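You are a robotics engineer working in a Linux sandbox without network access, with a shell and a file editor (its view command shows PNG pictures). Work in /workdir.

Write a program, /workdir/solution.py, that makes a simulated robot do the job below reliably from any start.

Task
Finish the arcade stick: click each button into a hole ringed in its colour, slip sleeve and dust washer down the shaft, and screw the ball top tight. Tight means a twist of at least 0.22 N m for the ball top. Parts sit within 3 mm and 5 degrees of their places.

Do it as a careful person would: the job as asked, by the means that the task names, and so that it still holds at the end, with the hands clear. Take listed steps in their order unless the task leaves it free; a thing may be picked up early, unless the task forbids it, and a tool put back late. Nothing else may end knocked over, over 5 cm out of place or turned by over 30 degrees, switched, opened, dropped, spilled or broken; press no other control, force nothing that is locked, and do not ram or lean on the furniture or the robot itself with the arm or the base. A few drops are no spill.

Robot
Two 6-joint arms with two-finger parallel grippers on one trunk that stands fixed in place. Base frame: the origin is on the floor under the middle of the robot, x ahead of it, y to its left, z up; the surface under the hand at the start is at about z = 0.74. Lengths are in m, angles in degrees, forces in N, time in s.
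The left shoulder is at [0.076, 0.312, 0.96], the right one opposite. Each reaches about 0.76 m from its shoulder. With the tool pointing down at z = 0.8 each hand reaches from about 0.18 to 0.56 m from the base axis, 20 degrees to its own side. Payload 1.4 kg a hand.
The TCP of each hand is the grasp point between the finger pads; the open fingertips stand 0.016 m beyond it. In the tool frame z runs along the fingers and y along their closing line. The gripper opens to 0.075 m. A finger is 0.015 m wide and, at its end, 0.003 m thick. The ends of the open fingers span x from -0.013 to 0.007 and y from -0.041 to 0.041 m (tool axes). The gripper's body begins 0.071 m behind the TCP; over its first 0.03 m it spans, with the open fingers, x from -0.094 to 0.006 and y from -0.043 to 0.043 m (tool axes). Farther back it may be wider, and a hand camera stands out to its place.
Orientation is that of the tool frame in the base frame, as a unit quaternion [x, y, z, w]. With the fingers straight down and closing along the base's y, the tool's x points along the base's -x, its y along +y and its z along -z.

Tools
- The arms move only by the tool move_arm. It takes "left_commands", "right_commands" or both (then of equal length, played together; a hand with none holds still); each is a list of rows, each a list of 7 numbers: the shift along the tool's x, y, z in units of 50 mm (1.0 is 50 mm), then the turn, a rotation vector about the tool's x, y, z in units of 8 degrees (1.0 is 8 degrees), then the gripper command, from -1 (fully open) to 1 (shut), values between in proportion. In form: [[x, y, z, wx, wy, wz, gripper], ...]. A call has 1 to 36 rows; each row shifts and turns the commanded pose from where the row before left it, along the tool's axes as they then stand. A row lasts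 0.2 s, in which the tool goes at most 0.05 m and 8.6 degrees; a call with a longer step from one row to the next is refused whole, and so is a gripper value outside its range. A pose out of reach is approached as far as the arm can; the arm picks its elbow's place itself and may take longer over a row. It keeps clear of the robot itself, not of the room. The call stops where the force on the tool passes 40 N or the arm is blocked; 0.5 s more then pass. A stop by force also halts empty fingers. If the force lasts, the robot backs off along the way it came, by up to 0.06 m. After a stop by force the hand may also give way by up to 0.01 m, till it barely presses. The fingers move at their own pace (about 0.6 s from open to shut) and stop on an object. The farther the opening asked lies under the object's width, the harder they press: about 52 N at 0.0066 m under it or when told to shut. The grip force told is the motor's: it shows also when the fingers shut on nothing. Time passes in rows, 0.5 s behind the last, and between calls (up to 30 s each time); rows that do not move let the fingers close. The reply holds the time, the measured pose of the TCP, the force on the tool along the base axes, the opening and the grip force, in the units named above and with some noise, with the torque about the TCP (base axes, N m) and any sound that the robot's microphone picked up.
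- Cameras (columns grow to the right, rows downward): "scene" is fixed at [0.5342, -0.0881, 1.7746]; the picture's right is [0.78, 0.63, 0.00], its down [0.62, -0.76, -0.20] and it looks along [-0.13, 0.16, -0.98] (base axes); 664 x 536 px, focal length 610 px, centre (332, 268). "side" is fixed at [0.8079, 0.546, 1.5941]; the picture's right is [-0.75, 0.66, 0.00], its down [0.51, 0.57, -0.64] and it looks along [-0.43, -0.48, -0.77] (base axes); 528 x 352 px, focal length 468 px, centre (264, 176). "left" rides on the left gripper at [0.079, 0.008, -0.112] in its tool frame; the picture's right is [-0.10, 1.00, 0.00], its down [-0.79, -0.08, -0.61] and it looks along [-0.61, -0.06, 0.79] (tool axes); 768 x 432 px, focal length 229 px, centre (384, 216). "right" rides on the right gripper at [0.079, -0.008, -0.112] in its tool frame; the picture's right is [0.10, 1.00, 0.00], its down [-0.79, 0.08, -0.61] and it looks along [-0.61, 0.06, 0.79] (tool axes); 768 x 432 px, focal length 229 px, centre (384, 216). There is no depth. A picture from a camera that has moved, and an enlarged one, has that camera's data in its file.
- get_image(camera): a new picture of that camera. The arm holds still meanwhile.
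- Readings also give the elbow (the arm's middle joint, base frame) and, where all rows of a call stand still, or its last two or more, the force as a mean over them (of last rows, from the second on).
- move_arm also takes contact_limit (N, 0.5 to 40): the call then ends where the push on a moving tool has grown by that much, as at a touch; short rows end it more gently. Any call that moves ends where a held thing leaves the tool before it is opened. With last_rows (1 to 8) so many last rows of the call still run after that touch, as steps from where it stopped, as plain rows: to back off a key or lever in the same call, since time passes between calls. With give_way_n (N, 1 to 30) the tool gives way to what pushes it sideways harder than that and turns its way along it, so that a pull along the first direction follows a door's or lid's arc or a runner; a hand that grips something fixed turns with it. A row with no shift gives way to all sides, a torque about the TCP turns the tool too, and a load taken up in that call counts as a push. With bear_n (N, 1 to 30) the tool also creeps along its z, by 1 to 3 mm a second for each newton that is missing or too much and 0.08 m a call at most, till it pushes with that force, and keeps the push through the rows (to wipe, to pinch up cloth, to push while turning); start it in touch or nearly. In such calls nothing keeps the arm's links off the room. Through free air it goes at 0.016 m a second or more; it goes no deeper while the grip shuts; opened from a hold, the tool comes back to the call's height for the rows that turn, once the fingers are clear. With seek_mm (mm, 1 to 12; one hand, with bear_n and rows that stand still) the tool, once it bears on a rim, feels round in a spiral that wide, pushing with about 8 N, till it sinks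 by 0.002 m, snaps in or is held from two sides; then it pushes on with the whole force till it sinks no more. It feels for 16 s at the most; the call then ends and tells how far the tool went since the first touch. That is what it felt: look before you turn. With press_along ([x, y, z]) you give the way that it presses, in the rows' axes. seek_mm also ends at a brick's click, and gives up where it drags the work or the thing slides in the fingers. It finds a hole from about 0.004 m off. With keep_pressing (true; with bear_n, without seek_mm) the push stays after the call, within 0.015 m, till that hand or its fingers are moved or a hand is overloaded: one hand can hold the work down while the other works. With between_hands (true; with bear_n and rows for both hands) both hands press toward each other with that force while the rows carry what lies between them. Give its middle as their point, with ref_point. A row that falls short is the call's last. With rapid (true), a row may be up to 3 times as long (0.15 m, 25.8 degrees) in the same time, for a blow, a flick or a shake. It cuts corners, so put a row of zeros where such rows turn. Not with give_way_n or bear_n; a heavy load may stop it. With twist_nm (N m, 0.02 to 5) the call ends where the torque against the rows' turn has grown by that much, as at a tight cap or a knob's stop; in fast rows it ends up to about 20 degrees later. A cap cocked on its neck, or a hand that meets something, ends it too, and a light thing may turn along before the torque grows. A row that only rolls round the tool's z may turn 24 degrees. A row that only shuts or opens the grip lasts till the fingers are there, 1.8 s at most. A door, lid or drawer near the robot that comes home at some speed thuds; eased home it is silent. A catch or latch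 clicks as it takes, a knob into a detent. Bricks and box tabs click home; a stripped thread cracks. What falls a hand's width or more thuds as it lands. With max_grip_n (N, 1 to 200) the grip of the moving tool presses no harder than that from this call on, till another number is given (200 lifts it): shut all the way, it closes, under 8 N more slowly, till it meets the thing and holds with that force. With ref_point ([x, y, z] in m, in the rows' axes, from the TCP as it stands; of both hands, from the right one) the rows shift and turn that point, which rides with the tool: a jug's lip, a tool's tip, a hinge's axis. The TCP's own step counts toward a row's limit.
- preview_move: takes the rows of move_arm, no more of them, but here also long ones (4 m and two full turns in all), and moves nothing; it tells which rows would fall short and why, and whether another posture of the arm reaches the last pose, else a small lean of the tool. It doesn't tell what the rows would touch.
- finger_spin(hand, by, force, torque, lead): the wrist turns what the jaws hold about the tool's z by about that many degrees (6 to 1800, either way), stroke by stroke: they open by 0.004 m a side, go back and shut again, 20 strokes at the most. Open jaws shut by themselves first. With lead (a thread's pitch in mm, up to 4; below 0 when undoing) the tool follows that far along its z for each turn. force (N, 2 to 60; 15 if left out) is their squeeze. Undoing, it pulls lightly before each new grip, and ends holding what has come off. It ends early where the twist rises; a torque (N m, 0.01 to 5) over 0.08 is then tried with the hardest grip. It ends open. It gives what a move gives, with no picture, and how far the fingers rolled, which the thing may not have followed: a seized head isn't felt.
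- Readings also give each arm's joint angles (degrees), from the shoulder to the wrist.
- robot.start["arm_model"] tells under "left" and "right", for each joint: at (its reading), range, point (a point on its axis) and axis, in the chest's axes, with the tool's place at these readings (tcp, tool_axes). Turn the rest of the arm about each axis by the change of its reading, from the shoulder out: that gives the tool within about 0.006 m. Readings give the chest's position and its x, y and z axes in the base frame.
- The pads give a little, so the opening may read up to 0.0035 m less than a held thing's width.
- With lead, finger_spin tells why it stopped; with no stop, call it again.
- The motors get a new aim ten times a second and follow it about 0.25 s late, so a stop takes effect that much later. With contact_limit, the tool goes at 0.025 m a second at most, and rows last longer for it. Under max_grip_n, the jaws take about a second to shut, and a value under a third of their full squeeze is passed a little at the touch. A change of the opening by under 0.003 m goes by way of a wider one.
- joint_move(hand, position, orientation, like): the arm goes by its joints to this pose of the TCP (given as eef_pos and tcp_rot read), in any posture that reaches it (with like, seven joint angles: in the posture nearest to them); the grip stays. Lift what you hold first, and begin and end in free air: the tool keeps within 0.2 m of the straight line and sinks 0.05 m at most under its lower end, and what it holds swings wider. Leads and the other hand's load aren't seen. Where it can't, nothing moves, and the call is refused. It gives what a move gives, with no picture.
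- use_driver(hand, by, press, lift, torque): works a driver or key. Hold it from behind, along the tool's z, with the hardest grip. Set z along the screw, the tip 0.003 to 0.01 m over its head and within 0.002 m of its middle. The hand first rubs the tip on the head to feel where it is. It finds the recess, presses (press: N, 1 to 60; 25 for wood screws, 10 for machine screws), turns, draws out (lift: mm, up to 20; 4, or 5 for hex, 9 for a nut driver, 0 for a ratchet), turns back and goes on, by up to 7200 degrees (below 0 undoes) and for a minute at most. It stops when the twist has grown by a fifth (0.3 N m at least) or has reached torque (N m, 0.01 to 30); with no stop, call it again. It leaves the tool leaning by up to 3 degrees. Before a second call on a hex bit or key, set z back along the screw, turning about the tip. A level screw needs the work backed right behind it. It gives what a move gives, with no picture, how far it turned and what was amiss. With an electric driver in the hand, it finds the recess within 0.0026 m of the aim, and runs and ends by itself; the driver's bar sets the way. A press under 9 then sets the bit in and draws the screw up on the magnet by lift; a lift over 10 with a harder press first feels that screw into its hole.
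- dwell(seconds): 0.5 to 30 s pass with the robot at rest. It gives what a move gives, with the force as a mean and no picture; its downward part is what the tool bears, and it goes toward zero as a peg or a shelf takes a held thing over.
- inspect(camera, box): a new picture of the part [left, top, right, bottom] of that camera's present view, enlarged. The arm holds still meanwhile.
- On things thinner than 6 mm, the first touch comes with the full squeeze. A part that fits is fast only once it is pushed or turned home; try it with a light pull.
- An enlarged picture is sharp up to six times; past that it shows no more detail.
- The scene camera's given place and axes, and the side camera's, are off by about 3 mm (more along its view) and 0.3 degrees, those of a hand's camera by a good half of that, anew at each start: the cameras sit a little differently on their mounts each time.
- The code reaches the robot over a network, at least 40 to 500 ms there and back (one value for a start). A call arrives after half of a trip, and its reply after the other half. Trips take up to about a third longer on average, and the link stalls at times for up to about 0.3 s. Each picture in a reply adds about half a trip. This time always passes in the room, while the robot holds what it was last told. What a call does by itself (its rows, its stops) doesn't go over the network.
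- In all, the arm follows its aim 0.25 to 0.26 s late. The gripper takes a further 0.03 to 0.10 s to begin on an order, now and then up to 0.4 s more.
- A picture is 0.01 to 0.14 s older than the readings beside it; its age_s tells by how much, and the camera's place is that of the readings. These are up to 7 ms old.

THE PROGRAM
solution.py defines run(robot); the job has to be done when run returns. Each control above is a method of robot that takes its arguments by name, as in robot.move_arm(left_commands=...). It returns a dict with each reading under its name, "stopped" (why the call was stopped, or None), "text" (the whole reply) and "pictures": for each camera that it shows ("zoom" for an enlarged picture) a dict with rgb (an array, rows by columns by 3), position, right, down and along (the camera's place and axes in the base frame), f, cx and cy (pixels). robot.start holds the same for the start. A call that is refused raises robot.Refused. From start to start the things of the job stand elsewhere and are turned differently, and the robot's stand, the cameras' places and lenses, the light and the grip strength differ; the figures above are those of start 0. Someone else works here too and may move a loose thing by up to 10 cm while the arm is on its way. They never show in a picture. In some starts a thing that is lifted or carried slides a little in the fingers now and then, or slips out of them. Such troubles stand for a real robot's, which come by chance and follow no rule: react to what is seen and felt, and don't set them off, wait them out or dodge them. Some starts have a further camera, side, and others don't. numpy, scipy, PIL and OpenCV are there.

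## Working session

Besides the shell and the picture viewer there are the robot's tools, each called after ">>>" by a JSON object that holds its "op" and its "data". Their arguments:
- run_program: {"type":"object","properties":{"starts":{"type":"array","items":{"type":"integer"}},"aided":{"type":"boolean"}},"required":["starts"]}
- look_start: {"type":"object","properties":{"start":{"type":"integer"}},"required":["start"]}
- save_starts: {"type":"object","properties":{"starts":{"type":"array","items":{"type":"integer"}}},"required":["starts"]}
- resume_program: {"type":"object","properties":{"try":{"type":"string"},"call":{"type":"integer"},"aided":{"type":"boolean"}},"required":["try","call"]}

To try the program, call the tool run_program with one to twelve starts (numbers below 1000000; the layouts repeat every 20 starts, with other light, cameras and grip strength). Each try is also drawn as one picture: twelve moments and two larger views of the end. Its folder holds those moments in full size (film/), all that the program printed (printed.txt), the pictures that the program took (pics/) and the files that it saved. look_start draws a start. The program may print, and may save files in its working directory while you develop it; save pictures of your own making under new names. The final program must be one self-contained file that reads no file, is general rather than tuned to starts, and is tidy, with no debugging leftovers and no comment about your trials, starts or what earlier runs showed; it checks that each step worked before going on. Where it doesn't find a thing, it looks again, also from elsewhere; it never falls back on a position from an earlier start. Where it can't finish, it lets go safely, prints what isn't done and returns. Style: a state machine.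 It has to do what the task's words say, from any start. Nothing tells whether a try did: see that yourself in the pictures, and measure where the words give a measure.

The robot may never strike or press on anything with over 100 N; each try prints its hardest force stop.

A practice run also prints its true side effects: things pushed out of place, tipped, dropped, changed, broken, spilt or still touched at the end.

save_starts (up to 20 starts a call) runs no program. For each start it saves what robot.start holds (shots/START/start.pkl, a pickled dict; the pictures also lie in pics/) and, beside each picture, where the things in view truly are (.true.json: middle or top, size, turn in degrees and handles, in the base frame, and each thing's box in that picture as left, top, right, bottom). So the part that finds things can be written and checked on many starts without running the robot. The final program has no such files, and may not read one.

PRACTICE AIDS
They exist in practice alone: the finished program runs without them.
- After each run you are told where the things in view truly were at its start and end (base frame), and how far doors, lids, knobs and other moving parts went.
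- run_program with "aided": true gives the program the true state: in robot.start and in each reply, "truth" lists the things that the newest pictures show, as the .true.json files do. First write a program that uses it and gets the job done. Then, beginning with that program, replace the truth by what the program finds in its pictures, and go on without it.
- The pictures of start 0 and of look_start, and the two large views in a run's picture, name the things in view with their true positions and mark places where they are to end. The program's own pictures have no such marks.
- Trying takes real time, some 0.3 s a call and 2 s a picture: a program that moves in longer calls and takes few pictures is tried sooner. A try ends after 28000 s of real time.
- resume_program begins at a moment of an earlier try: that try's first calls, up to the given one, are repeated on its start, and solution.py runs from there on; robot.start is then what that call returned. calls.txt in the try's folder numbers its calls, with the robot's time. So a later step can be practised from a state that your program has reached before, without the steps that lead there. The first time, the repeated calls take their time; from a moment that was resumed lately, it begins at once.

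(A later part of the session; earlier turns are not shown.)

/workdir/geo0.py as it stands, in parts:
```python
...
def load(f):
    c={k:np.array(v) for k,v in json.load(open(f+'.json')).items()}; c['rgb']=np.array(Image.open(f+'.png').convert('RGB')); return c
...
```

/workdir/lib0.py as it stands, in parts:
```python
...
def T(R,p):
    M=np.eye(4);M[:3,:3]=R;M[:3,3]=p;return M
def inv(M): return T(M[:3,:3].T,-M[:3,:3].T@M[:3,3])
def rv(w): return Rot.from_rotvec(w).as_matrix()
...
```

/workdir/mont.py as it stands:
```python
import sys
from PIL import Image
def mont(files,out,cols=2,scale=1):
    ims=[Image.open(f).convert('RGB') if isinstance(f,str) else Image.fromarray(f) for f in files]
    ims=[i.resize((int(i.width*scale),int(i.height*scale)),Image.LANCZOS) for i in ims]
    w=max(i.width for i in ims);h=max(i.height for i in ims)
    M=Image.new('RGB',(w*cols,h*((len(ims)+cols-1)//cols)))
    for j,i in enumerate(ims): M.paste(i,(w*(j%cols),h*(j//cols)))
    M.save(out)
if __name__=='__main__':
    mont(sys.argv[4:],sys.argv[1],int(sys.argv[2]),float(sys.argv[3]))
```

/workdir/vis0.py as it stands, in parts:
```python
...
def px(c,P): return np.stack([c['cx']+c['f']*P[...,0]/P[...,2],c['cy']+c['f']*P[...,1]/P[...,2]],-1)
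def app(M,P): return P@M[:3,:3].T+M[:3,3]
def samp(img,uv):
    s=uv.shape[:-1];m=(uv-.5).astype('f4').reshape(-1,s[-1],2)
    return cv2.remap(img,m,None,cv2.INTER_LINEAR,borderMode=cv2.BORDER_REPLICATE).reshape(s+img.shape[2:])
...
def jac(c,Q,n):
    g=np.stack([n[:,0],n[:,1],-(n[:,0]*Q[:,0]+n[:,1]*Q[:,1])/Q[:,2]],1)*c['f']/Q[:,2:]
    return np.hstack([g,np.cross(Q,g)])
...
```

```bash
cd /workdir; cut -c1-95 runs/005_start6/printed.txt | grep -v "^ *[0-9.]* r " ; grep -c reach runs/005_start6/printed.txt;  python3 -c "
import pickle,numpy as np
L=pickle.load(open('runs/005_start6/log.pkl','rb'))
from mont import mont
P=[e for e in L if e['kind']=='pic' and e['zoom']]
print([e['tag'] for e in P])
mont([e['c']['rgb'] for e in P if e['tag'] in('yellow','blue','white')][:6],'/tmp/a.png',2,1)
mont([e['c']['rgb'] for e in P if e['tag'] in('finger','tips')],'/tmp/b.png',3,0.85)
mont([e['c']['rgb'] for e in P if e['tag'] in('sleeve','washer','ball','shaft')],'/tmp/c.png',2,0.9)
"
```

```text
   2.9 l          cmd [300. 450. 980.] err [ 1.1 -0.9  0.7] [0.2 0.1 0. ] F [-0.8, -0.3, -0.8] 
320 0.39628547587211044
91 0.442813687136209
131 0.4221860433990394
367 0.3863425977528147
  48.3 l          cmd [373. 205. 888.] err [0.4 1.6 1. ] [-0.1  0.1  0.4] F [-2.2, 1.7, -0.7] w
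  50.2 l          cmd [453. 230. 823.] err [0.9 0.4 2.1] [ 0.2 -0.1 -0.1] F [0.1, 0.1, 1.8] w 0
131 0.44511987977704054
  54.1 l          cmd [403. 265. 828.] err [ 0.   0.  -0.5] [0.2 0.4 0.2] F [1.7, 0.2, -0.9] w 
12 0.38697402596512626
  58.6 l          cmd [373. 125. 888.] err [-1.   0.9 -0.6] [ 0.  -0.1 -0.2] F [-0.9, 0.9, -0.9
  60.1 l          cmd [367.  85. 863.] err [-2.3  2.1 -0.9] [0.2 0.3 0.2] F [-0.9, 0.9, 1.1] w 
276 0.30503633495195887
  63.2 l          cmd [347.  95. 853.] err [ 0.5  1.2 -0.8] [0.4 0.1 0.3] F [1.5, -0.8, 0.3] w 
254 0.40621252337779185
  66.5 l          cmd [373.   5. 868.] err [0.7 1.4 0.6] [0.1 0.  0.2] F [-1.0, 0.9, 0.5] w 0.0
  67.5 l hold0    cmd [378.5  -4.2 859.6] err [-1.5  2.6 -0.5] [0.1 0.2 0.1] F [-0.8, 1.0, 0.1]
  68.8 l hold0    cmd [353.7  17.5 894.5] err [ 2.6 -0.  -0.2] [-0.2 -0.2  0.3] F [1.9, -1.9, -
  69.8 l hold0    cmd [377.3  14.2 879.7] err [-0.9  0.4 -0.4] [ 0.1 -0.  -0.1] F [-1.2, 1.4, 0
  70.9 l hold0    cmd [390.4  17.6 858.1] err [-0.9  1.   0.5] [ 0.2  0.1 -0.2] F [-1.2, 0.9, 0
  72.1 l hold0    cmd [387.3 -13.7 887.2] err [1.6 3.  0.5] [-0.1 -0.3  0.3] F [-2.4, 1.5, 0.1]
  73.4 l hold0    cmd [360.   19.5 879.7] err [ 0.4  0.4 -1.2] [ 0.4  0.3 -0. ] F [2.1, -1.9, 0
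  75.0 l hold3    cmd [365.    1.9 859.1] err [-0.8  3.4 -0.3] [0.1 0.2 0.2] F [-0.6, 1.1, 0.0]
  76.7 l hold3    cmd [358.   11.8 883.9] err [ 0.5  0.7 -3.4] [0.3 0.1 0.1] F [-0.4, 0.2, -1.0
  78.3 l hold3    cmd [3.776e+02 3.000e-01 8.979e+02] err [ 0.9 -1.8  0.8] [-0.2 -0.4 -0.2] F [
  80.0 l hold3    cmd [392.2  12.4 884. ] err [ 2.  -1.6  1.7] [-0.  -0.1 -0.2] F [0.0, -0.1, -
  81.6 l hold3    cmd [3.805e+02 6.000e-01 8.634e+02] err [ 1.7 -0.8  1.3] [0.4 0.3 0.1] F [-0.
  83.2 l hold3    cmd [381.9   6.  870.4] err [-0.3 -1.5 -3.5] [ 0.5  0.4 -0. ] F [-0.6, -0.2, 
  86.1 l hold8    cmd [372.4  20.6 895.4] err [ 1.1 -2.6 -1.2] [ 0.   0.  -0.1] F [0.3, -0.6, 0
  88.7 l hold8    cmd [367.3   7.9 870.9] err [ 1.9 -0.7  4. ] [-0.2 -0.2  0.1] F [-0.2, -1.1, 
  91.4 l hold8    cmd [376.8  -1.5 873.7] err [ 0.8 -0.2  0.7] [-0.2 -0.2  0. ] F [0.0, 0.2, 0.
  94.0 l hold8    cmd [388.6  -5.9 882.9] err [ 0.3 -1.6  1.6] [-0.5 -0.5 -0.1] F [-0.8, 0.5, -
  96.9 l hold8    cmd [356.4  18.3 889.5] err [ 0.8  0.1 -1.5] [0.4 0.5 0.2] F [0.4, -1.3, -0.4
  99.5 l hold8    cmd [362.6  20.1 860.3] err [ 1.3 -1.5  4.1] [ 0.  -0.3 -0.1] F [0.5, -0.7, 1
 104.0 l hold16   cmd [366.4  -9.  876. ] err [1.6 1.1 2.1] [-0.2 -0.2  0.1] F [-0.8, 0.4, -0.2
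 108.2 l hold16   cmd [384.9  -5.8 860.1] err [-2.2  0.9 -0.3] [ 0.4 -0.  -0.2] F [-1.2, -0.4, 
 112.5 l hold16   cmd [369.2  -7.1 861.6] err [ 0.9  1.2 -2.8] [0.6 0.4 0.2] F [0.3, -0.8, 0.7]
 116.7 l hold16   cmd [376.2  -3.1 884.9] err [-2.2 -0.7 -3.8] [ 0.3  0.1 -0.4] F [1.9, -0.5, -
 121.2 l hold16   cmd [361.   22.7 872.6] err [-0.6 -0.1 -2.8] [ 0.6  0.6 -0.1] F [0.5, -0.2, -
 125.4 l hold16   cmd [357.2  10.2 895.1] err [ 0.4  2.6 -5.3] [0.4 0.3 0.3] F [-0.1, -0.6, -0.
 132.4 l hold30   cmd [370.6  23.2 878. ] err [1.6 0.2 2.1] [-0.1 -0.3 -0. ] F [0.3, -0.5, 0.5]
 139.5 l hold30   cmd [370.    9.8 897.8] err [1.  2.6 0.9] [-0.3 -0.1  0.2] F [-0.5, 1.2, -0.2
 146.6 l hold30   cmd [391.    3.4 888.3] err [-1.8  1.7 -1. ] [ 0.3  0.  -0.1] F [-2.1, 0.5, 0
 153.6 l hold30   cmd [372.9   6.2 889.4] err [ 0.7  2.6 -3.7] [0.8 0.5 0.2] F [1.4, -0.5, 0.1]
 160.6 l hold30   cmd [369.6  14.4 886.4] err [-0.2  0.7 -2.9] [ 0.5  0.3 -0. ] F [0.3, -0.4, -
 167.9 l hold30   cmd [390.3 -10.4 887.2] err [1.4 2.  1.7] [-0.2 -0.3  0.1] F [-1.0, 0.7, -0.3
 168.9 l still    cmd [390.3 -10.4 887.2] err [1.4 1.9 1.7] [-0.2 -0.4  0.1] F [0.1, 0.0, -0.4]
 170.0 l still    cmd [390.3 -10.4 887.2] err [1.4 1.9 1.7] [-0.2 -0.4  0.1] F [-1.2, 0.5, -0.5
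 171.0 l still    cmd [390.3 -10.4 887.2] err [1.5 1.9 1.7] [-0.2 -0.4  0.1] F [-0.6, 0.9, 0.5]
 172.1 l still    cmd [390.3 -10.4 887.2] err [1.5 1.9 1.7] [-0.2 -0.4  0.1] F [-1.1, 1.6, 0.1]
 173.1 l still    cmd [390.3 -10.4 887.2] err [1.5 1.9 1.7] [-0.2 -0.4  0.1] F [-0.7, 1.0, -1.6
 174.2 l still    cmd [390.3 -10.4 887.2] err [1.5 1.8 1.7] [-0.2 -0.4  0.1] F [-0.5, 0.7, -0.1
 175.2 l still    cmd [390.3 -10.4 887.2] err [1.5 1.8 1.7] [-0.2 -0.4  0.1] F [-0.7, -0.2, 0.6
 176.3 l still    cmd [390.3 -10.4 887.2] err [1.5 1.8 1.7] [-0.2 -0.4  0.1] F [0.5, -0.7, 0.1]
 177.3 l still    cmd [390.3 -10.4 887.2] err [1.5 1.8 1.7] [-0.2 -0.4  0.1] F [-0.7, 0.7, 0.7]
 178.4 l still    cmd [390.3 -10.4 887.2] err [1.5 1.8 1.7] [-0.2 -0.4  0.1] F [-0.7, 0.7, 0.0]
 179.4 l still    cmd [390.3 -10.4 887.2] err [1.5 1.7 1.8] [-0.2 -0.4  0.1] F [-0.8, 0.6, 0.3]
 180.5 l still    cmd [390.3 -10.4 887.2] err [1.5 1.7 1.8] [-0.2 -0.4  0.1] F [-1.3, 0.5, -0.5
 181.5 l still    cmd [390.3 -10.4 887.2] err [1.5 1.7 1.8] [-0.2 -0.4  0.1] F [-1.1, 1.5, -1.1
 182.6 l still    cmd [390.3 -10.4 887.2] err [1.5 1.7 1.8] [-0.2 -0.4  0.1] F [-1.0, 1.0, -0.2
 183.6 l still    cmd [390.3 -10.4 887.2] err [1.5 1.7 1.8] [-0.2 -0.4  0.1] F [-0.8, 0.6, -0.7
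 184.7 l still    cmd [390.3 -10.4 887.2] err [1.6 1.7 1.8] [-0.2 -0.4  0.1] F [-0.3, 1.5, 0.0]
 185.7 l still    cmd [390.3 -10.4 887.2] err [1.6 1.7 1.8] [-0.2 -0.4  0.1] F [-0.5, 1.3, 0.9]
 186.8 l still    cmd [390.3 -10.4 887.2] err [1.6 1.6 1.8] [-0.2 -0.4  0.1] F [-0.8, 0.2, -0.5
 187.8 l still    cmd [390.3 -10.4 887.2] err [1.6 1.6 1.8] [-0.2 -0.4  0.1] F [-0.2, 0.1, -0.5
 188.8 l still    cmd [390.3 -10.4 887.2] err [1.6 1.6 1.8] [-0.2 -0.4  0.1] F [0.3, 0.6, 0.2] 
 189.9 l still    cmd [390.3 -10.4 887.2] err [1.6 1.6 1.8] [-0.2 -0.4  0.1] F [-0.5, 0.3, -0.3
 190.9 l still    cmd [390.3 -10.4 887.2] err [1.6 1.6 1.8] [-0.2 -0.4  0.1] F [-0.4, 1.0, -0.5
 192.0 l still    cmd [390.3 -10.4 887.2] err [1.6 1.6 1.8] [-0.2 -0.4  0.1] F [-0.9, -0.1, -1.
 193.0 l still    cmd [390.3 -10.4 887.2] err [1.6 1.6 1.8] [-0.2 -0.4  0.1] F [-0.6, 0.9, -0.4
 194.1 l still    cmd [390.3 -10.4 887.2] err [1.6 1.5 1.8] [-0.2 -0.4  0.1] F [-1.1, 0.3, -0.3
1
['yellow', 'blue', 'yellow', 'blue', 'white', 'white', 'yellow', 'finger', 'finger', 'finger', 'tips', 'tips', 'tips', 'sleeve', 'washer', 'ball', 'sleeve', 'washer', 'ball', 'shaft', 'shaft']
```

View /tmp/a.png

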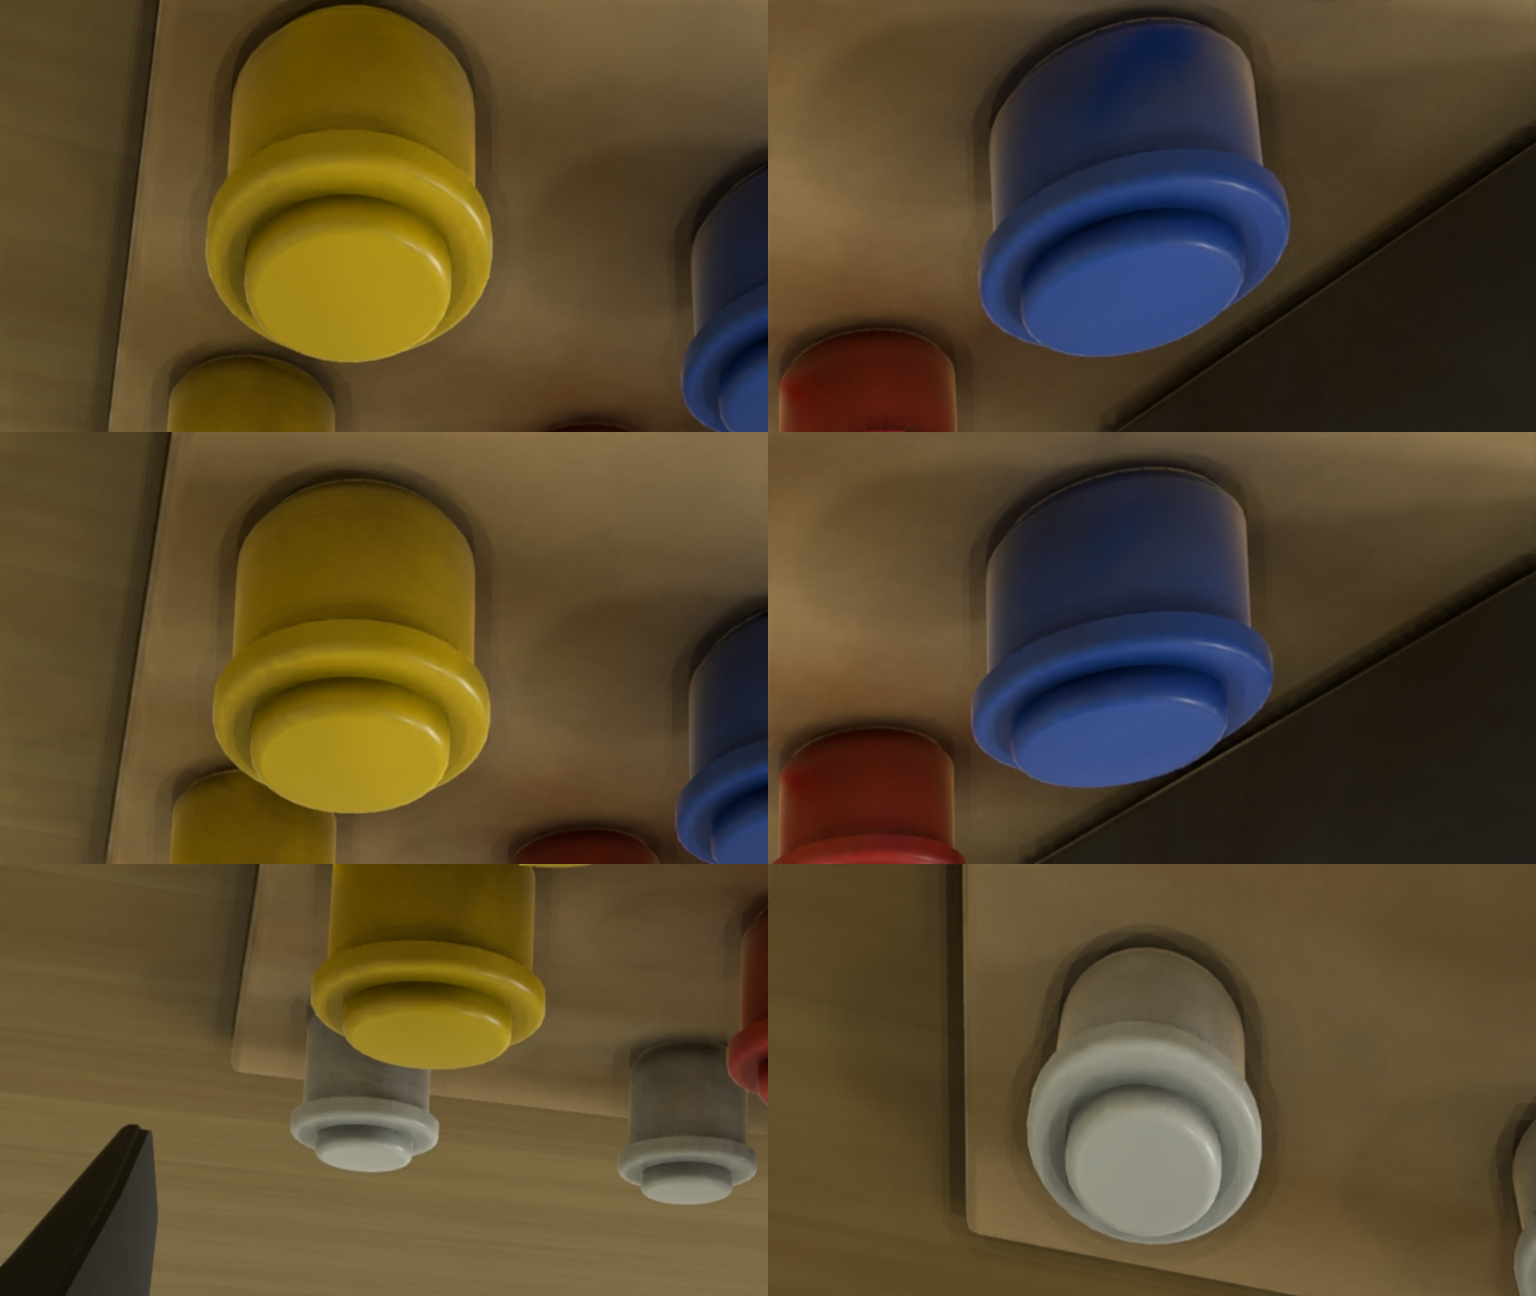

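View /tmp/b.png

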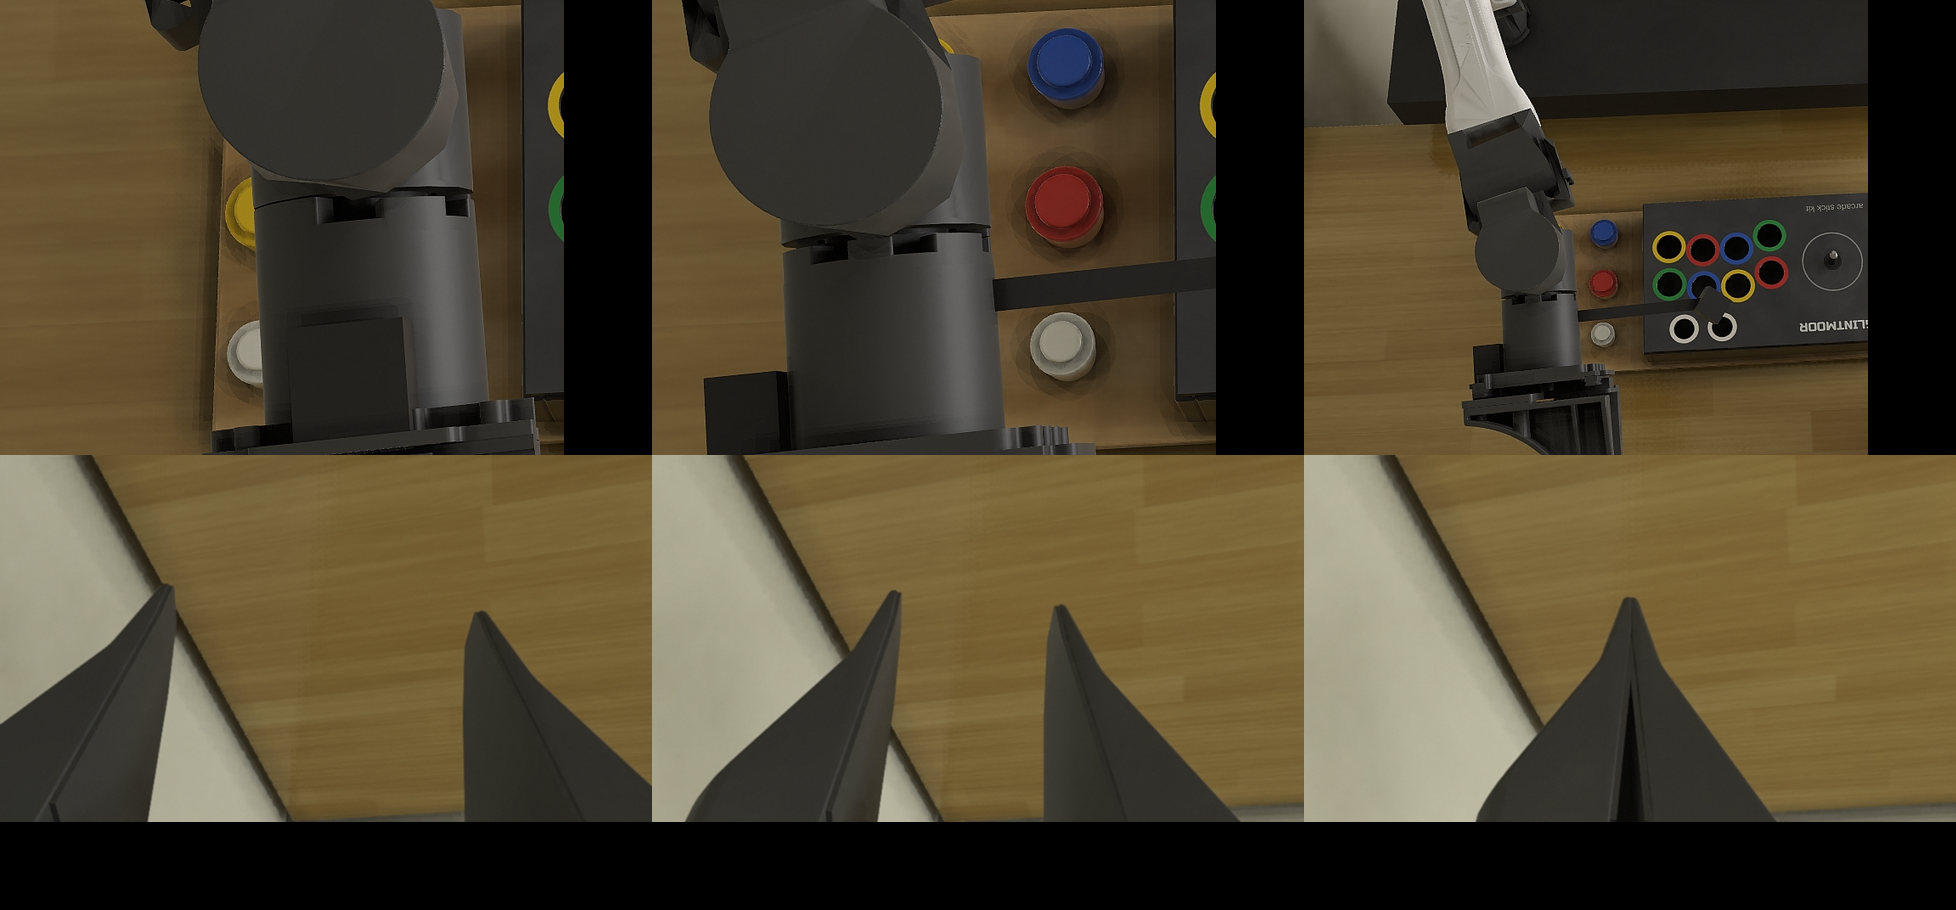

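View /tmp/c.png

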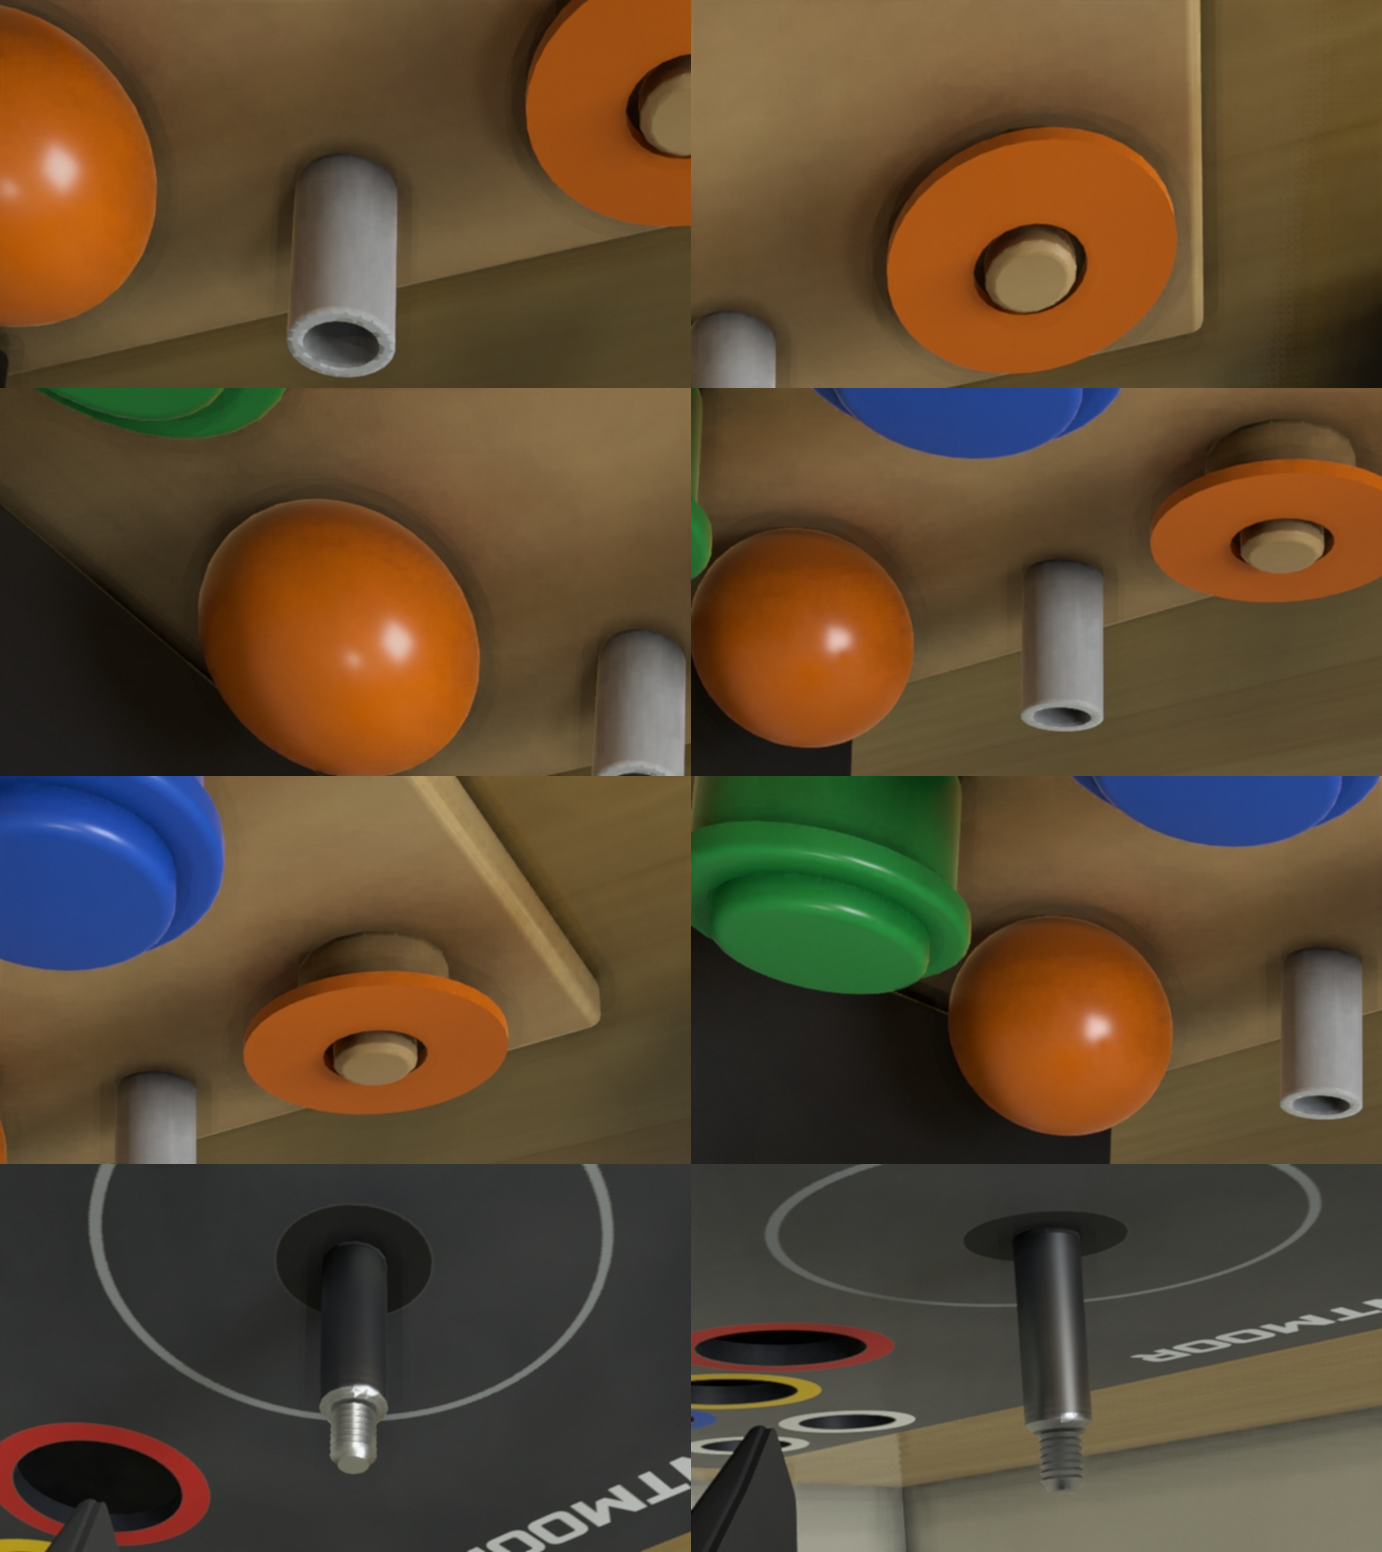

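```bash
cd /workdir; grep -h reach runs/005_start6/printed.txt | cut -c1-330; cat > sor0.py <<'EOF'
from vis0 import *
def lin(rgb): return ((rgb.astype('f4')/255)**2.2*255).astype('f4')
def outline(cyls,eye,n=48):
    """cyls: (r,z0,z1,a0,a1) stacked cylinders with rounded lower and upper corners. eye in object frame."""
    P=[];N=[];K=[];rho=np.hypot(eye[0],eye[1]);phi=np.arctan2(eye[1],eye[0]);th=phi+(np.arange(n)+.5)*2*np.pi/n
    for k,(r,z0,z1,a0,a1) in enumerate(cyls):
        for zc,a,up in((z0+a0,a0,-1),(z1-a1,a1,1)):
            v=np.stack([rho*np.cos(th-phi)-(r-a),np.full(n,eye[2]-zc)],1);L=np.linalg.norm(v,axis=1,keepdims=True);v/=L
            m=np.stack([v[:,1],-v[:,0]],1);m*=np.sign(m[:,:1]);m=m+v*a/L;ok=m[:,1]*up>0
            rr=r-a+a*m[:,0];P.append(np.stack([rr*np.cos(th),rr*np.sin(th),zc+a*m[:,1]],1)[ok]);N.append(np.stack([m[:,0]*np.cos(th),m[:,0]*np.sin(th),m[:,1]],1)[ok]);K+=[k]*ok.sum()
        if rho>r and z1-a1-z0-a0>1e-4:
            for sg in(1,-1):
                t=phi+sg*np.arccos(r/rho);m=max(int((z1-z0-a0-a1)/(2*np.pi*r/n)),1)
                z=z0+a0+(np.arange(m)+.5)/m*(z1-z0-a0-a1);P.append(np.stack([0*z+r*np.cos(t),0*z+r*np.sin(t),z],1));N.append(np.tile([np.cos(t),np.sin(t),0],(m,1)));K+=[k]*m
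    P=np.vstack(P);N=np.vstack(N);K=np.array(K);vis=np.ones(len(P),bool)
    for k,(r,z0,z1,a0,a1) in enumerate(cyls): vis&=(K==k)|~crosses(P,eye,r+2e-4,z0-2e-4,z1+2e-4,-1)
    return P[vis],N[vis]
def crosses(P,eye,r,z0,z1,lo=0):
    d=eye-P;a=(d[:,:2]**2).sum(1);b=(d[:,:2]*P[:,:2]).sum(1);c=(P[:,:2]**2).sum(1)-r*r;D=b*b-a*c;s=np.sqrt(np.maximum(D,0))
    t0,t1=(-b-s)/a,(-b+s)/a;u0,u1=(z0-P[:,2])/d[:,2],(z1-P[:,2])/d[:,2]
    return (D>0)&(np.maximum(np.maximum(t0,np.minimum(u0,u1)),lo)<np.minimum(np.minimum(t1,np.maximum(u0,u1)),1))
def gedges(c,img,M,P,N,rad):
    Q=app(M,P);uv=px(c,Q);n=px(c,app(M,P+N*1e-4));Nc=N@M[:3,:3].T;n=Nc[:,:2]/np.linalg.norm(Nc[:,:2],axis=1)[:,None]
    s=np.arange(-rad-1,rad+1.01,.5);pr=samp(img,uv[:,None]+s[:,None]*n[:,None])
    d=pr[:,:-2]-pr[:,2:];d=np.linalg.norm(d[:,:-2]+2*d[:,1:-1]+d[:,2:],axis=2)/4;k=np.clip(d.argmax(1),1,d.shape[1]-2);i=np.arange(len(P))
    a,b,e=d[i,k-1],d[i,k],d[i,k+1];off=s[k+2]+.25*np.clip((a-e)/np.minimum(a-2*b+e,-1e-6),-2,2)
    return uv+off[:,None]*n,n,(b>3)&(b>=a)&(b>=e)
def fit(c,M,cyls,rads=(20,12,6,3,2),tilt=True):
    img=cv2.GaussianBlur(c['rgb'].astype('f4'),(0,0),.8)
    for rad in rads:
        P,N=outline(cyls,inv(M)[:3,3]);e,n,ok=gedges(c,img,M,P,N,rad)
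        for it in range(5):
            Q=app(M,P);r=((e-px(c,Q))*n).sum(1);w=ok/(1+(r/(rad/3))**2)**2;o=M[:3,3]
            Jc=jac(c,Q,n);Jc[:,3:]=np.cross(Q-o,Jc[:,:3]);H=Jc.T@(Jc*w[:,None])+np.diag([1,1,1]+[10 if tilt else 1e9]*3);d=np.linalg.solve(H,Jc.T@(w*r));M=T(rv(d[3:])@M[:3,:3],o+d[:3])
    return M,dict(e=e,r=r,ok=ok,n=n,uv=px(c,app(M,P)),P=P)
def draw(c,M,cyls,i=None):
    im=c['rgb'].copy();P,N=outline(cyls,inv(M)[:3,3],96)
    for u in px(c,app(M,P)): cv2.circle(im,(int(u[0]),int(u[1])),1,(255,0,255),-1)
    if i:
        for u,n,r,ok in zip(i['e'],i['n'],i['r'],i['ok']):
            if ok: cv2.line(im,(int(u[0]),int(u[1])),(int(u[0]+n[0]*r*15),int(u[1]+n[1]*r*15)),(0,255,255),1)
    return im
def button(rb,rf,rc,zf,zt,a0=.5,a1=1,a2=1,H=27.5): return np.array([(rb,0,zf,a0,0),(rf,zf,zt,0,a1),(rc,zt,H,0,a2)])/1000
EOF
cat > t3.py <<'EOF'
from sor0 import *
from mont import mont
from scipy.optimize import least_squares
L=pickle.load(open('runs/005_start6/log.pkl','rb'))
Z=[e for e in L if e['kind']=='pic' and e['zoom']]
sel=[(0,(-66,-254),(350,190)),(1,(-66,-190),(362,180)),(2,(-66,-254),(352,205)),(3,(-66,-190),(352,190)),(6,(-2,-254),None)]
p=np.array([14.8,16.6,11.8,20,23.5,.5,1,1,27.5]);Ms=[];cs=[]
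for k,xy,uv in sel:
    c=Z[k]['c'];M=Z[k]['M']@T(np.eye(3),[xy[0]/1e3,xy[1]/1e3,-.05])
    if uv:
        q=app(M,np.array([0,0,.014]));M[:2,3]+=(np.array(uv)-px(c,q))*q[2]/c['f']
    M,i=fit(c,M,button(*p),tilt=False);Ms.append(M);cs.append(c)
for it in range(5):
    HH=np.zeros((9,9));bb=np.zeros(9)
    for j,c in enumerate(cs):
        Ms[j],i=fit(c,Ms[j],button(*p),(4,3));M=Ms[j];eye=inv(M)[:3,3];P0,N0=outline(button(*p),eye);A=[]
        from scipy.spatial import cKDTree
        for m in range(9):
            q=p.copy();q[m]+=.05;P1,_=outline(button(*q),eye);idx=cKDTree(P1).query(i['P'])[1];dd=px(c,app(M,P1[idx]))-px(c,app(M,i['P']))
            a=(dd*i['n']).sum(1)/.05;a[np.linalg.norm(dd,axis=1)>3]=0;A.append(a)
        w=np.sqrt(i['ok']/(1+i['r']**2)**2);A=np.array(A).T*w[:,None];Jc=jac(c,app(M,i['P']),i['n'])*w[:,None];r=i['r']*w
        Pm=lambda X:X-Jc@np.linalg.lstsq(Jc,X,rcond=1e-4)[0]
        A=Pm(A);HH+=A.T@A;bb+=A.T@Pm(r)
    p+=np.linalg.solve(HH+np.diag([1,1e6,1,1,1,1,1,1,1.]),bb);print(np.round(p,2))
ims=[]
for (k,xy,_),c,M in zip(sel,cs,Ms):
    M,i=fit(c,M,button(*p),(3,));ims.append(draw(c,M,button(*p),i));O=inv(Z[k]['M'])@M;print(np.round(O[:3,3]*1000,1),np.round(np.degrees(O[:2,2]),1))
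mont(ims[:2]+ims[3:],'/tmp/a.png',2,1)
EOF
python3 t3.py
```

```text
  10.2 r          cmd [ 293. -265.  818.] err [27.  14.6  3.5] [-2.  10.8  2. ] F [0.4, 0.6, 0.5] w 0.075 0.1 [ 11. -11. 165. -18.  91.   0.]  ["right hand out of reach, approached as far as the arm can: row 2 (row 2: the arm would meet the robot's body; short by 0.014 m and 5.0 degrees)"]
[14.74 16.6  11.79 19.94 23.47  0.59  0.99  1.11 27.49]
[14.72 16.6  11.79 20.07 23.48  0.65  0.94  1.   27.45]
[14.68 16.6  11.71 19.96 23.43  0.58  0.95  1.05 27.48]
[14.66 16.6  11.58 19.94 23.4   0.59  0.97  1.16 27.56]
[14.65 16.6  11.61 19.9  23.24  0.44  0.95  1.   27.33]
[ -67.3 -259.   -49.4] [-0.1 -0.1]
[ -67.2 -195.4  -49.6] [-0.1 -0. ]
[ -58.9 -256.4  -51.5] [ 2.8 -0.4]
[ -67.7 -197.5  -48.5] [-1.4  1.2]
[  -3.3 -251.5  -65.2] [ 9.8 -5.1]
```

View /tmp/a.png

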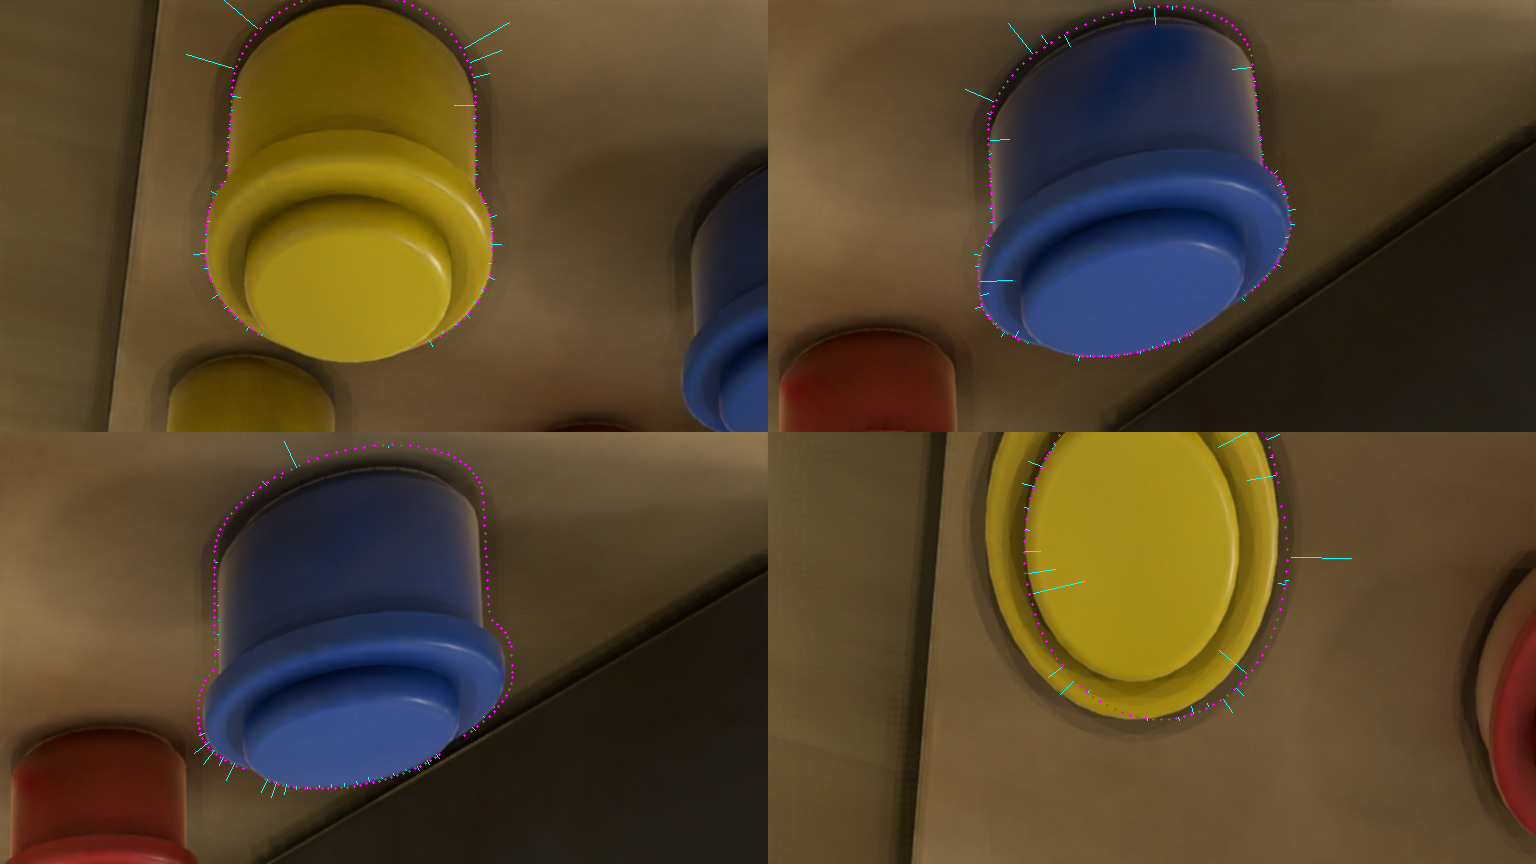

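```bash
cd /workdir; python3 - <<'EOF'
import re
s=open('sor0.py').read()
s=s.replace('''def fit(c,M,cyls,rads=(20,12,6,3,2),tilt=True):
    img=cv2.GaussianBlur(c['rgb'].astype('f4'),(0,0),.8)
    for rad in rads:
''','''def fit(c,M,cyls,rads=(20,12,6,3,2),tilt=True):
    raw=cv2.GaussianBlur(c['rgb'].astype('f4'),(0,0),.8);chrom=raw/(raw.sum(2,keepdims=True)+20)*400
    for rad in rads:
        img=chrom if rad>2.5 else raw
''')
open('sor0.py','w').write(s)
s=open('t3.py').read()
s=s.replace(",(6,(-2,-254),None)]","]").replace("(4,3));M=","(8,4,3,2));M=").replace("range(5)","range(8)").replace("(3,));ims","(3,2));ims").replace("ims[:2]+ims[3:]","ims").replace("23.5,.5,1,1","23.5,1.5,1,1")
open('t3.py','w').write(s)
EOF
python3 t3.py
cat > t4.py <<'EOF'
from sor0 import *
L=pickle.load(open('runs/005_start6/log.pkl','rb'))
Z=[e for e in L if e['kind']=='pic' and e['tag']=='tips']
k=Kin(L[0]['r'],'right');ims=[]
for e in Z:
    c=e['c'];w=e['last']['right_grip_width']
    im=cv2.resize(c['rgb'],None,fx=6,fy=6,interpolation=cv2.INTER_CUBIC)
    for sg in(-1,1):
        u0=px(c,app(inv(k.cam),np.array([0,sg*w/2,.016])));print(w,u0,c['f'],c['cx'],c['cy'])
        t=im.copy()
        for x,z in((0,.016),(0,0),(.005,0),(-.005,0),(0,.008)):
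            u=px(c,app(inv(k.cam),np.array([x,sg*w/2,z])));cv2.circle(t,tuple((u*6).astype(int)),3,(255,0,255),-1)
        u=(u0*6).astype(int);ims.append(np.clip(t[u[1]-120:u[1]+480,u[0]-250:u[0]+250].astype('f4')*1.8,0,255).astype('u1'))
from mont import mont
mont(ims[:5],'/tmp/b.png',5,.7)
EOF
python3 t4.py
```

```text
[14.73 16.6  11.92 20.28 23.58  1.85  1.05  0.82 27.43]
[14.7  16.6  11.83 20.35 23.64  1.83  1.28  0.75 27.31]
[14.65 16.6  12.12 20.32 23.38  1.93  1.13  0.57 26.9 ]
[14.65 16.6  12.01 20.31 23.39  1.93  1.18  0.55 26.93]
[14.67 16.6  11.95 20.31 23.4   2.1   1.09  0.47 26.95]
[14.7  16.6  11.82 20.19 23.36  2.14  0.98  0.42 27.03]
[14.73 16.6  11.85 20.28 23.29  2.39  0.82  0.56 27.07]
[14.76 16.6  11.91 20.35 23.34  2.62  0.85  0.58 27.06]
[ -64.7 -258.2  -51.2] [-3.3 -1.3]
[ -65.6 -194.1  -50.9] [-0.4  0.5]
[ -61.2 -257.7  -50. ] [-1.9  2.8]
[ -61.9 -193.1  -52. ] [-0.3  1.9]
0.0752 [209.51423671 178.64073019] 687.8 384.0 270.0
0.0752 [549.76677222 207.06932705] 687.8 384.0 270.0
0.0379 [295.81837984 185.85156754] 687.8 384.0 270.0
0.0379 [467.27320824 200.17686916] 687.8 384.0 270.0
0.0 [382.19438381 193.06840897] 687.8 384.0 270.0
0.0 [382.19438381 193.06840897] 687.8 384.0 270.0
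```

View /tmp/a.png

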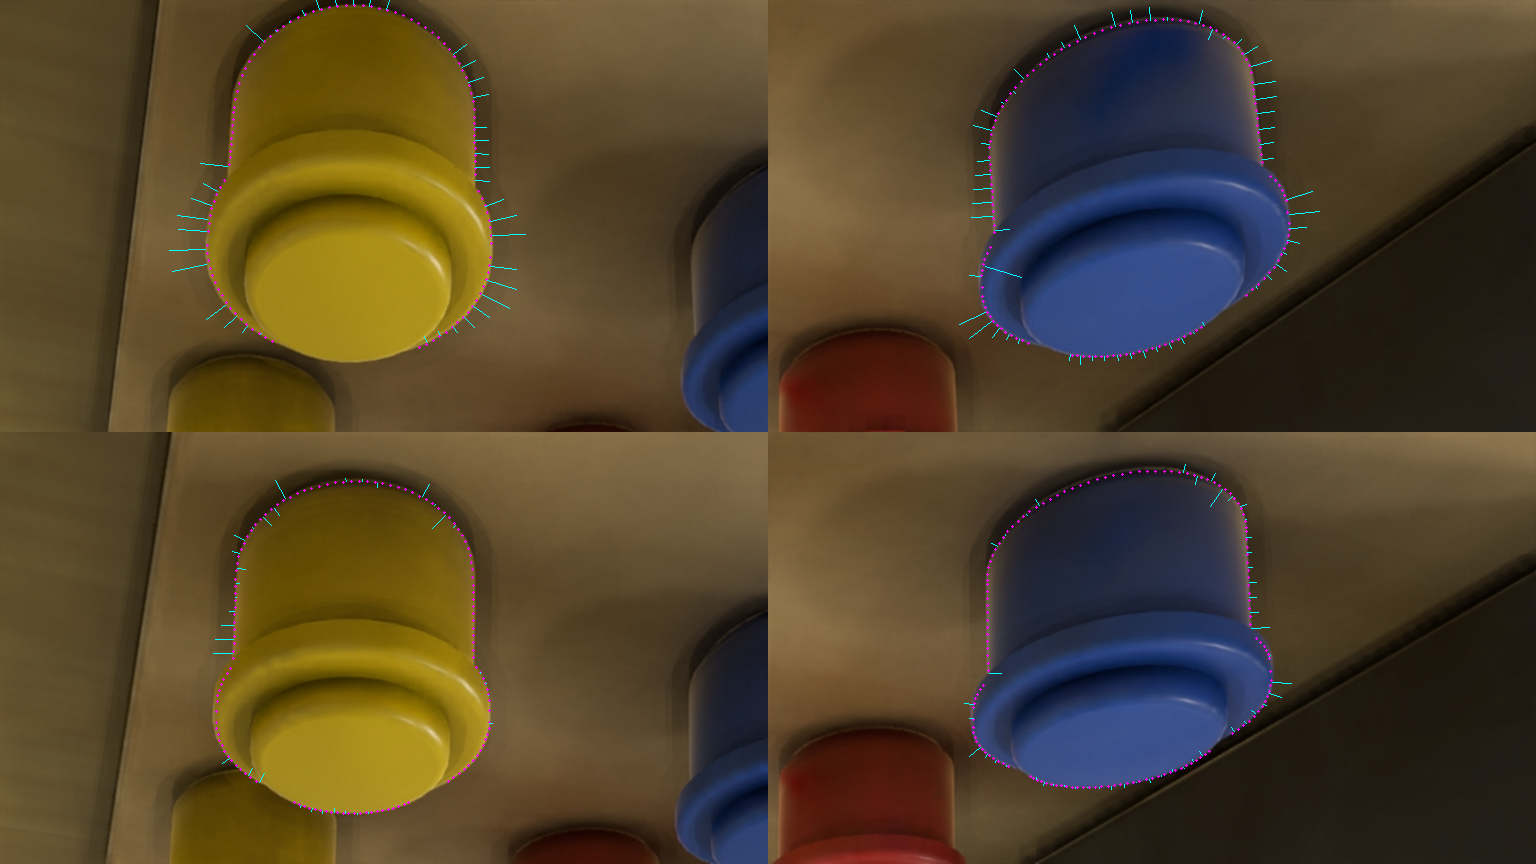

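View /tmp/b.png

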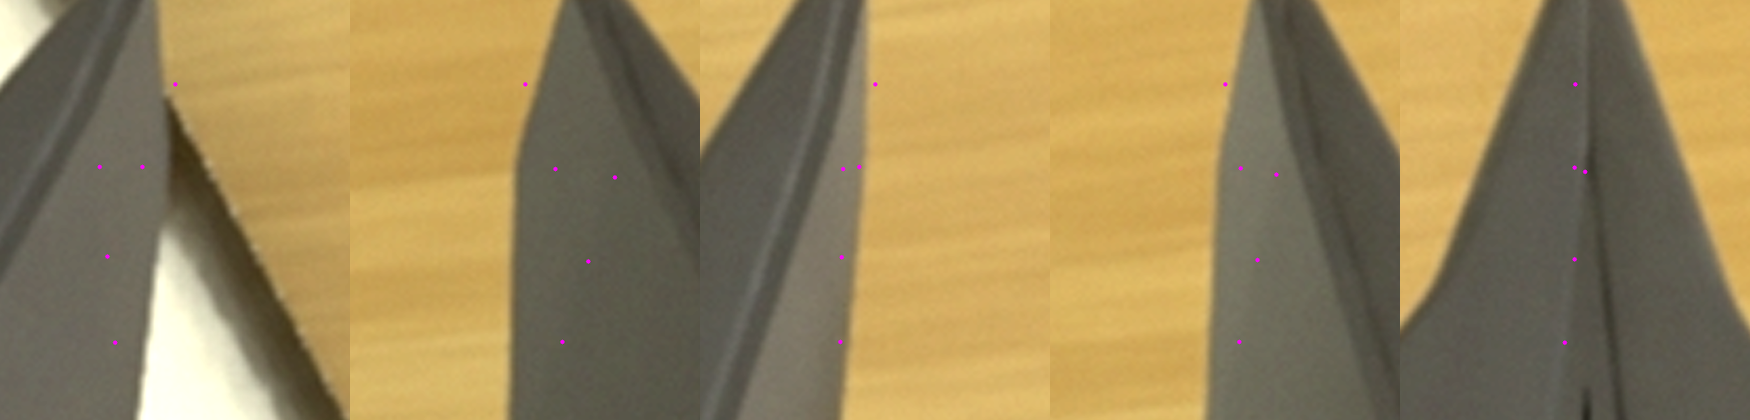

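```bash
cd /workdir; sed -i 's/np.array(\[0,sg\*w\/2,.016\])/np.array([.007,sg*w\/2,.016])/; s/for x,z in((0,.016),(0,0),(.005,0),(-.005,0),(0,.008))/for x,z in((0.007,.016),(0,.016),(-.008,.016),(.007,0),(-.013,0))/; s/u\[1\]-120:u\[1\]+480/u[1]-150:u[1]+650/' t4.py; python3 t4.py
```

```text
0.0752 [207.60790319 149.79993801] 687.8 384.0 270.0
0.0752 [557.64624193 179.91878744] 687.8 384.0 270.0
0.0379 [296.45197389 157.44447546] 687.8 384.0 270.0
0.0379 [472.83616667 172.62135283] 687.8 384.0 270.0
0.0 [385.3306781  165.09199292] 687.8 384.0 270.0
0.0 [385.3306781  165.09199292] 687.8 384.0 270.0
```

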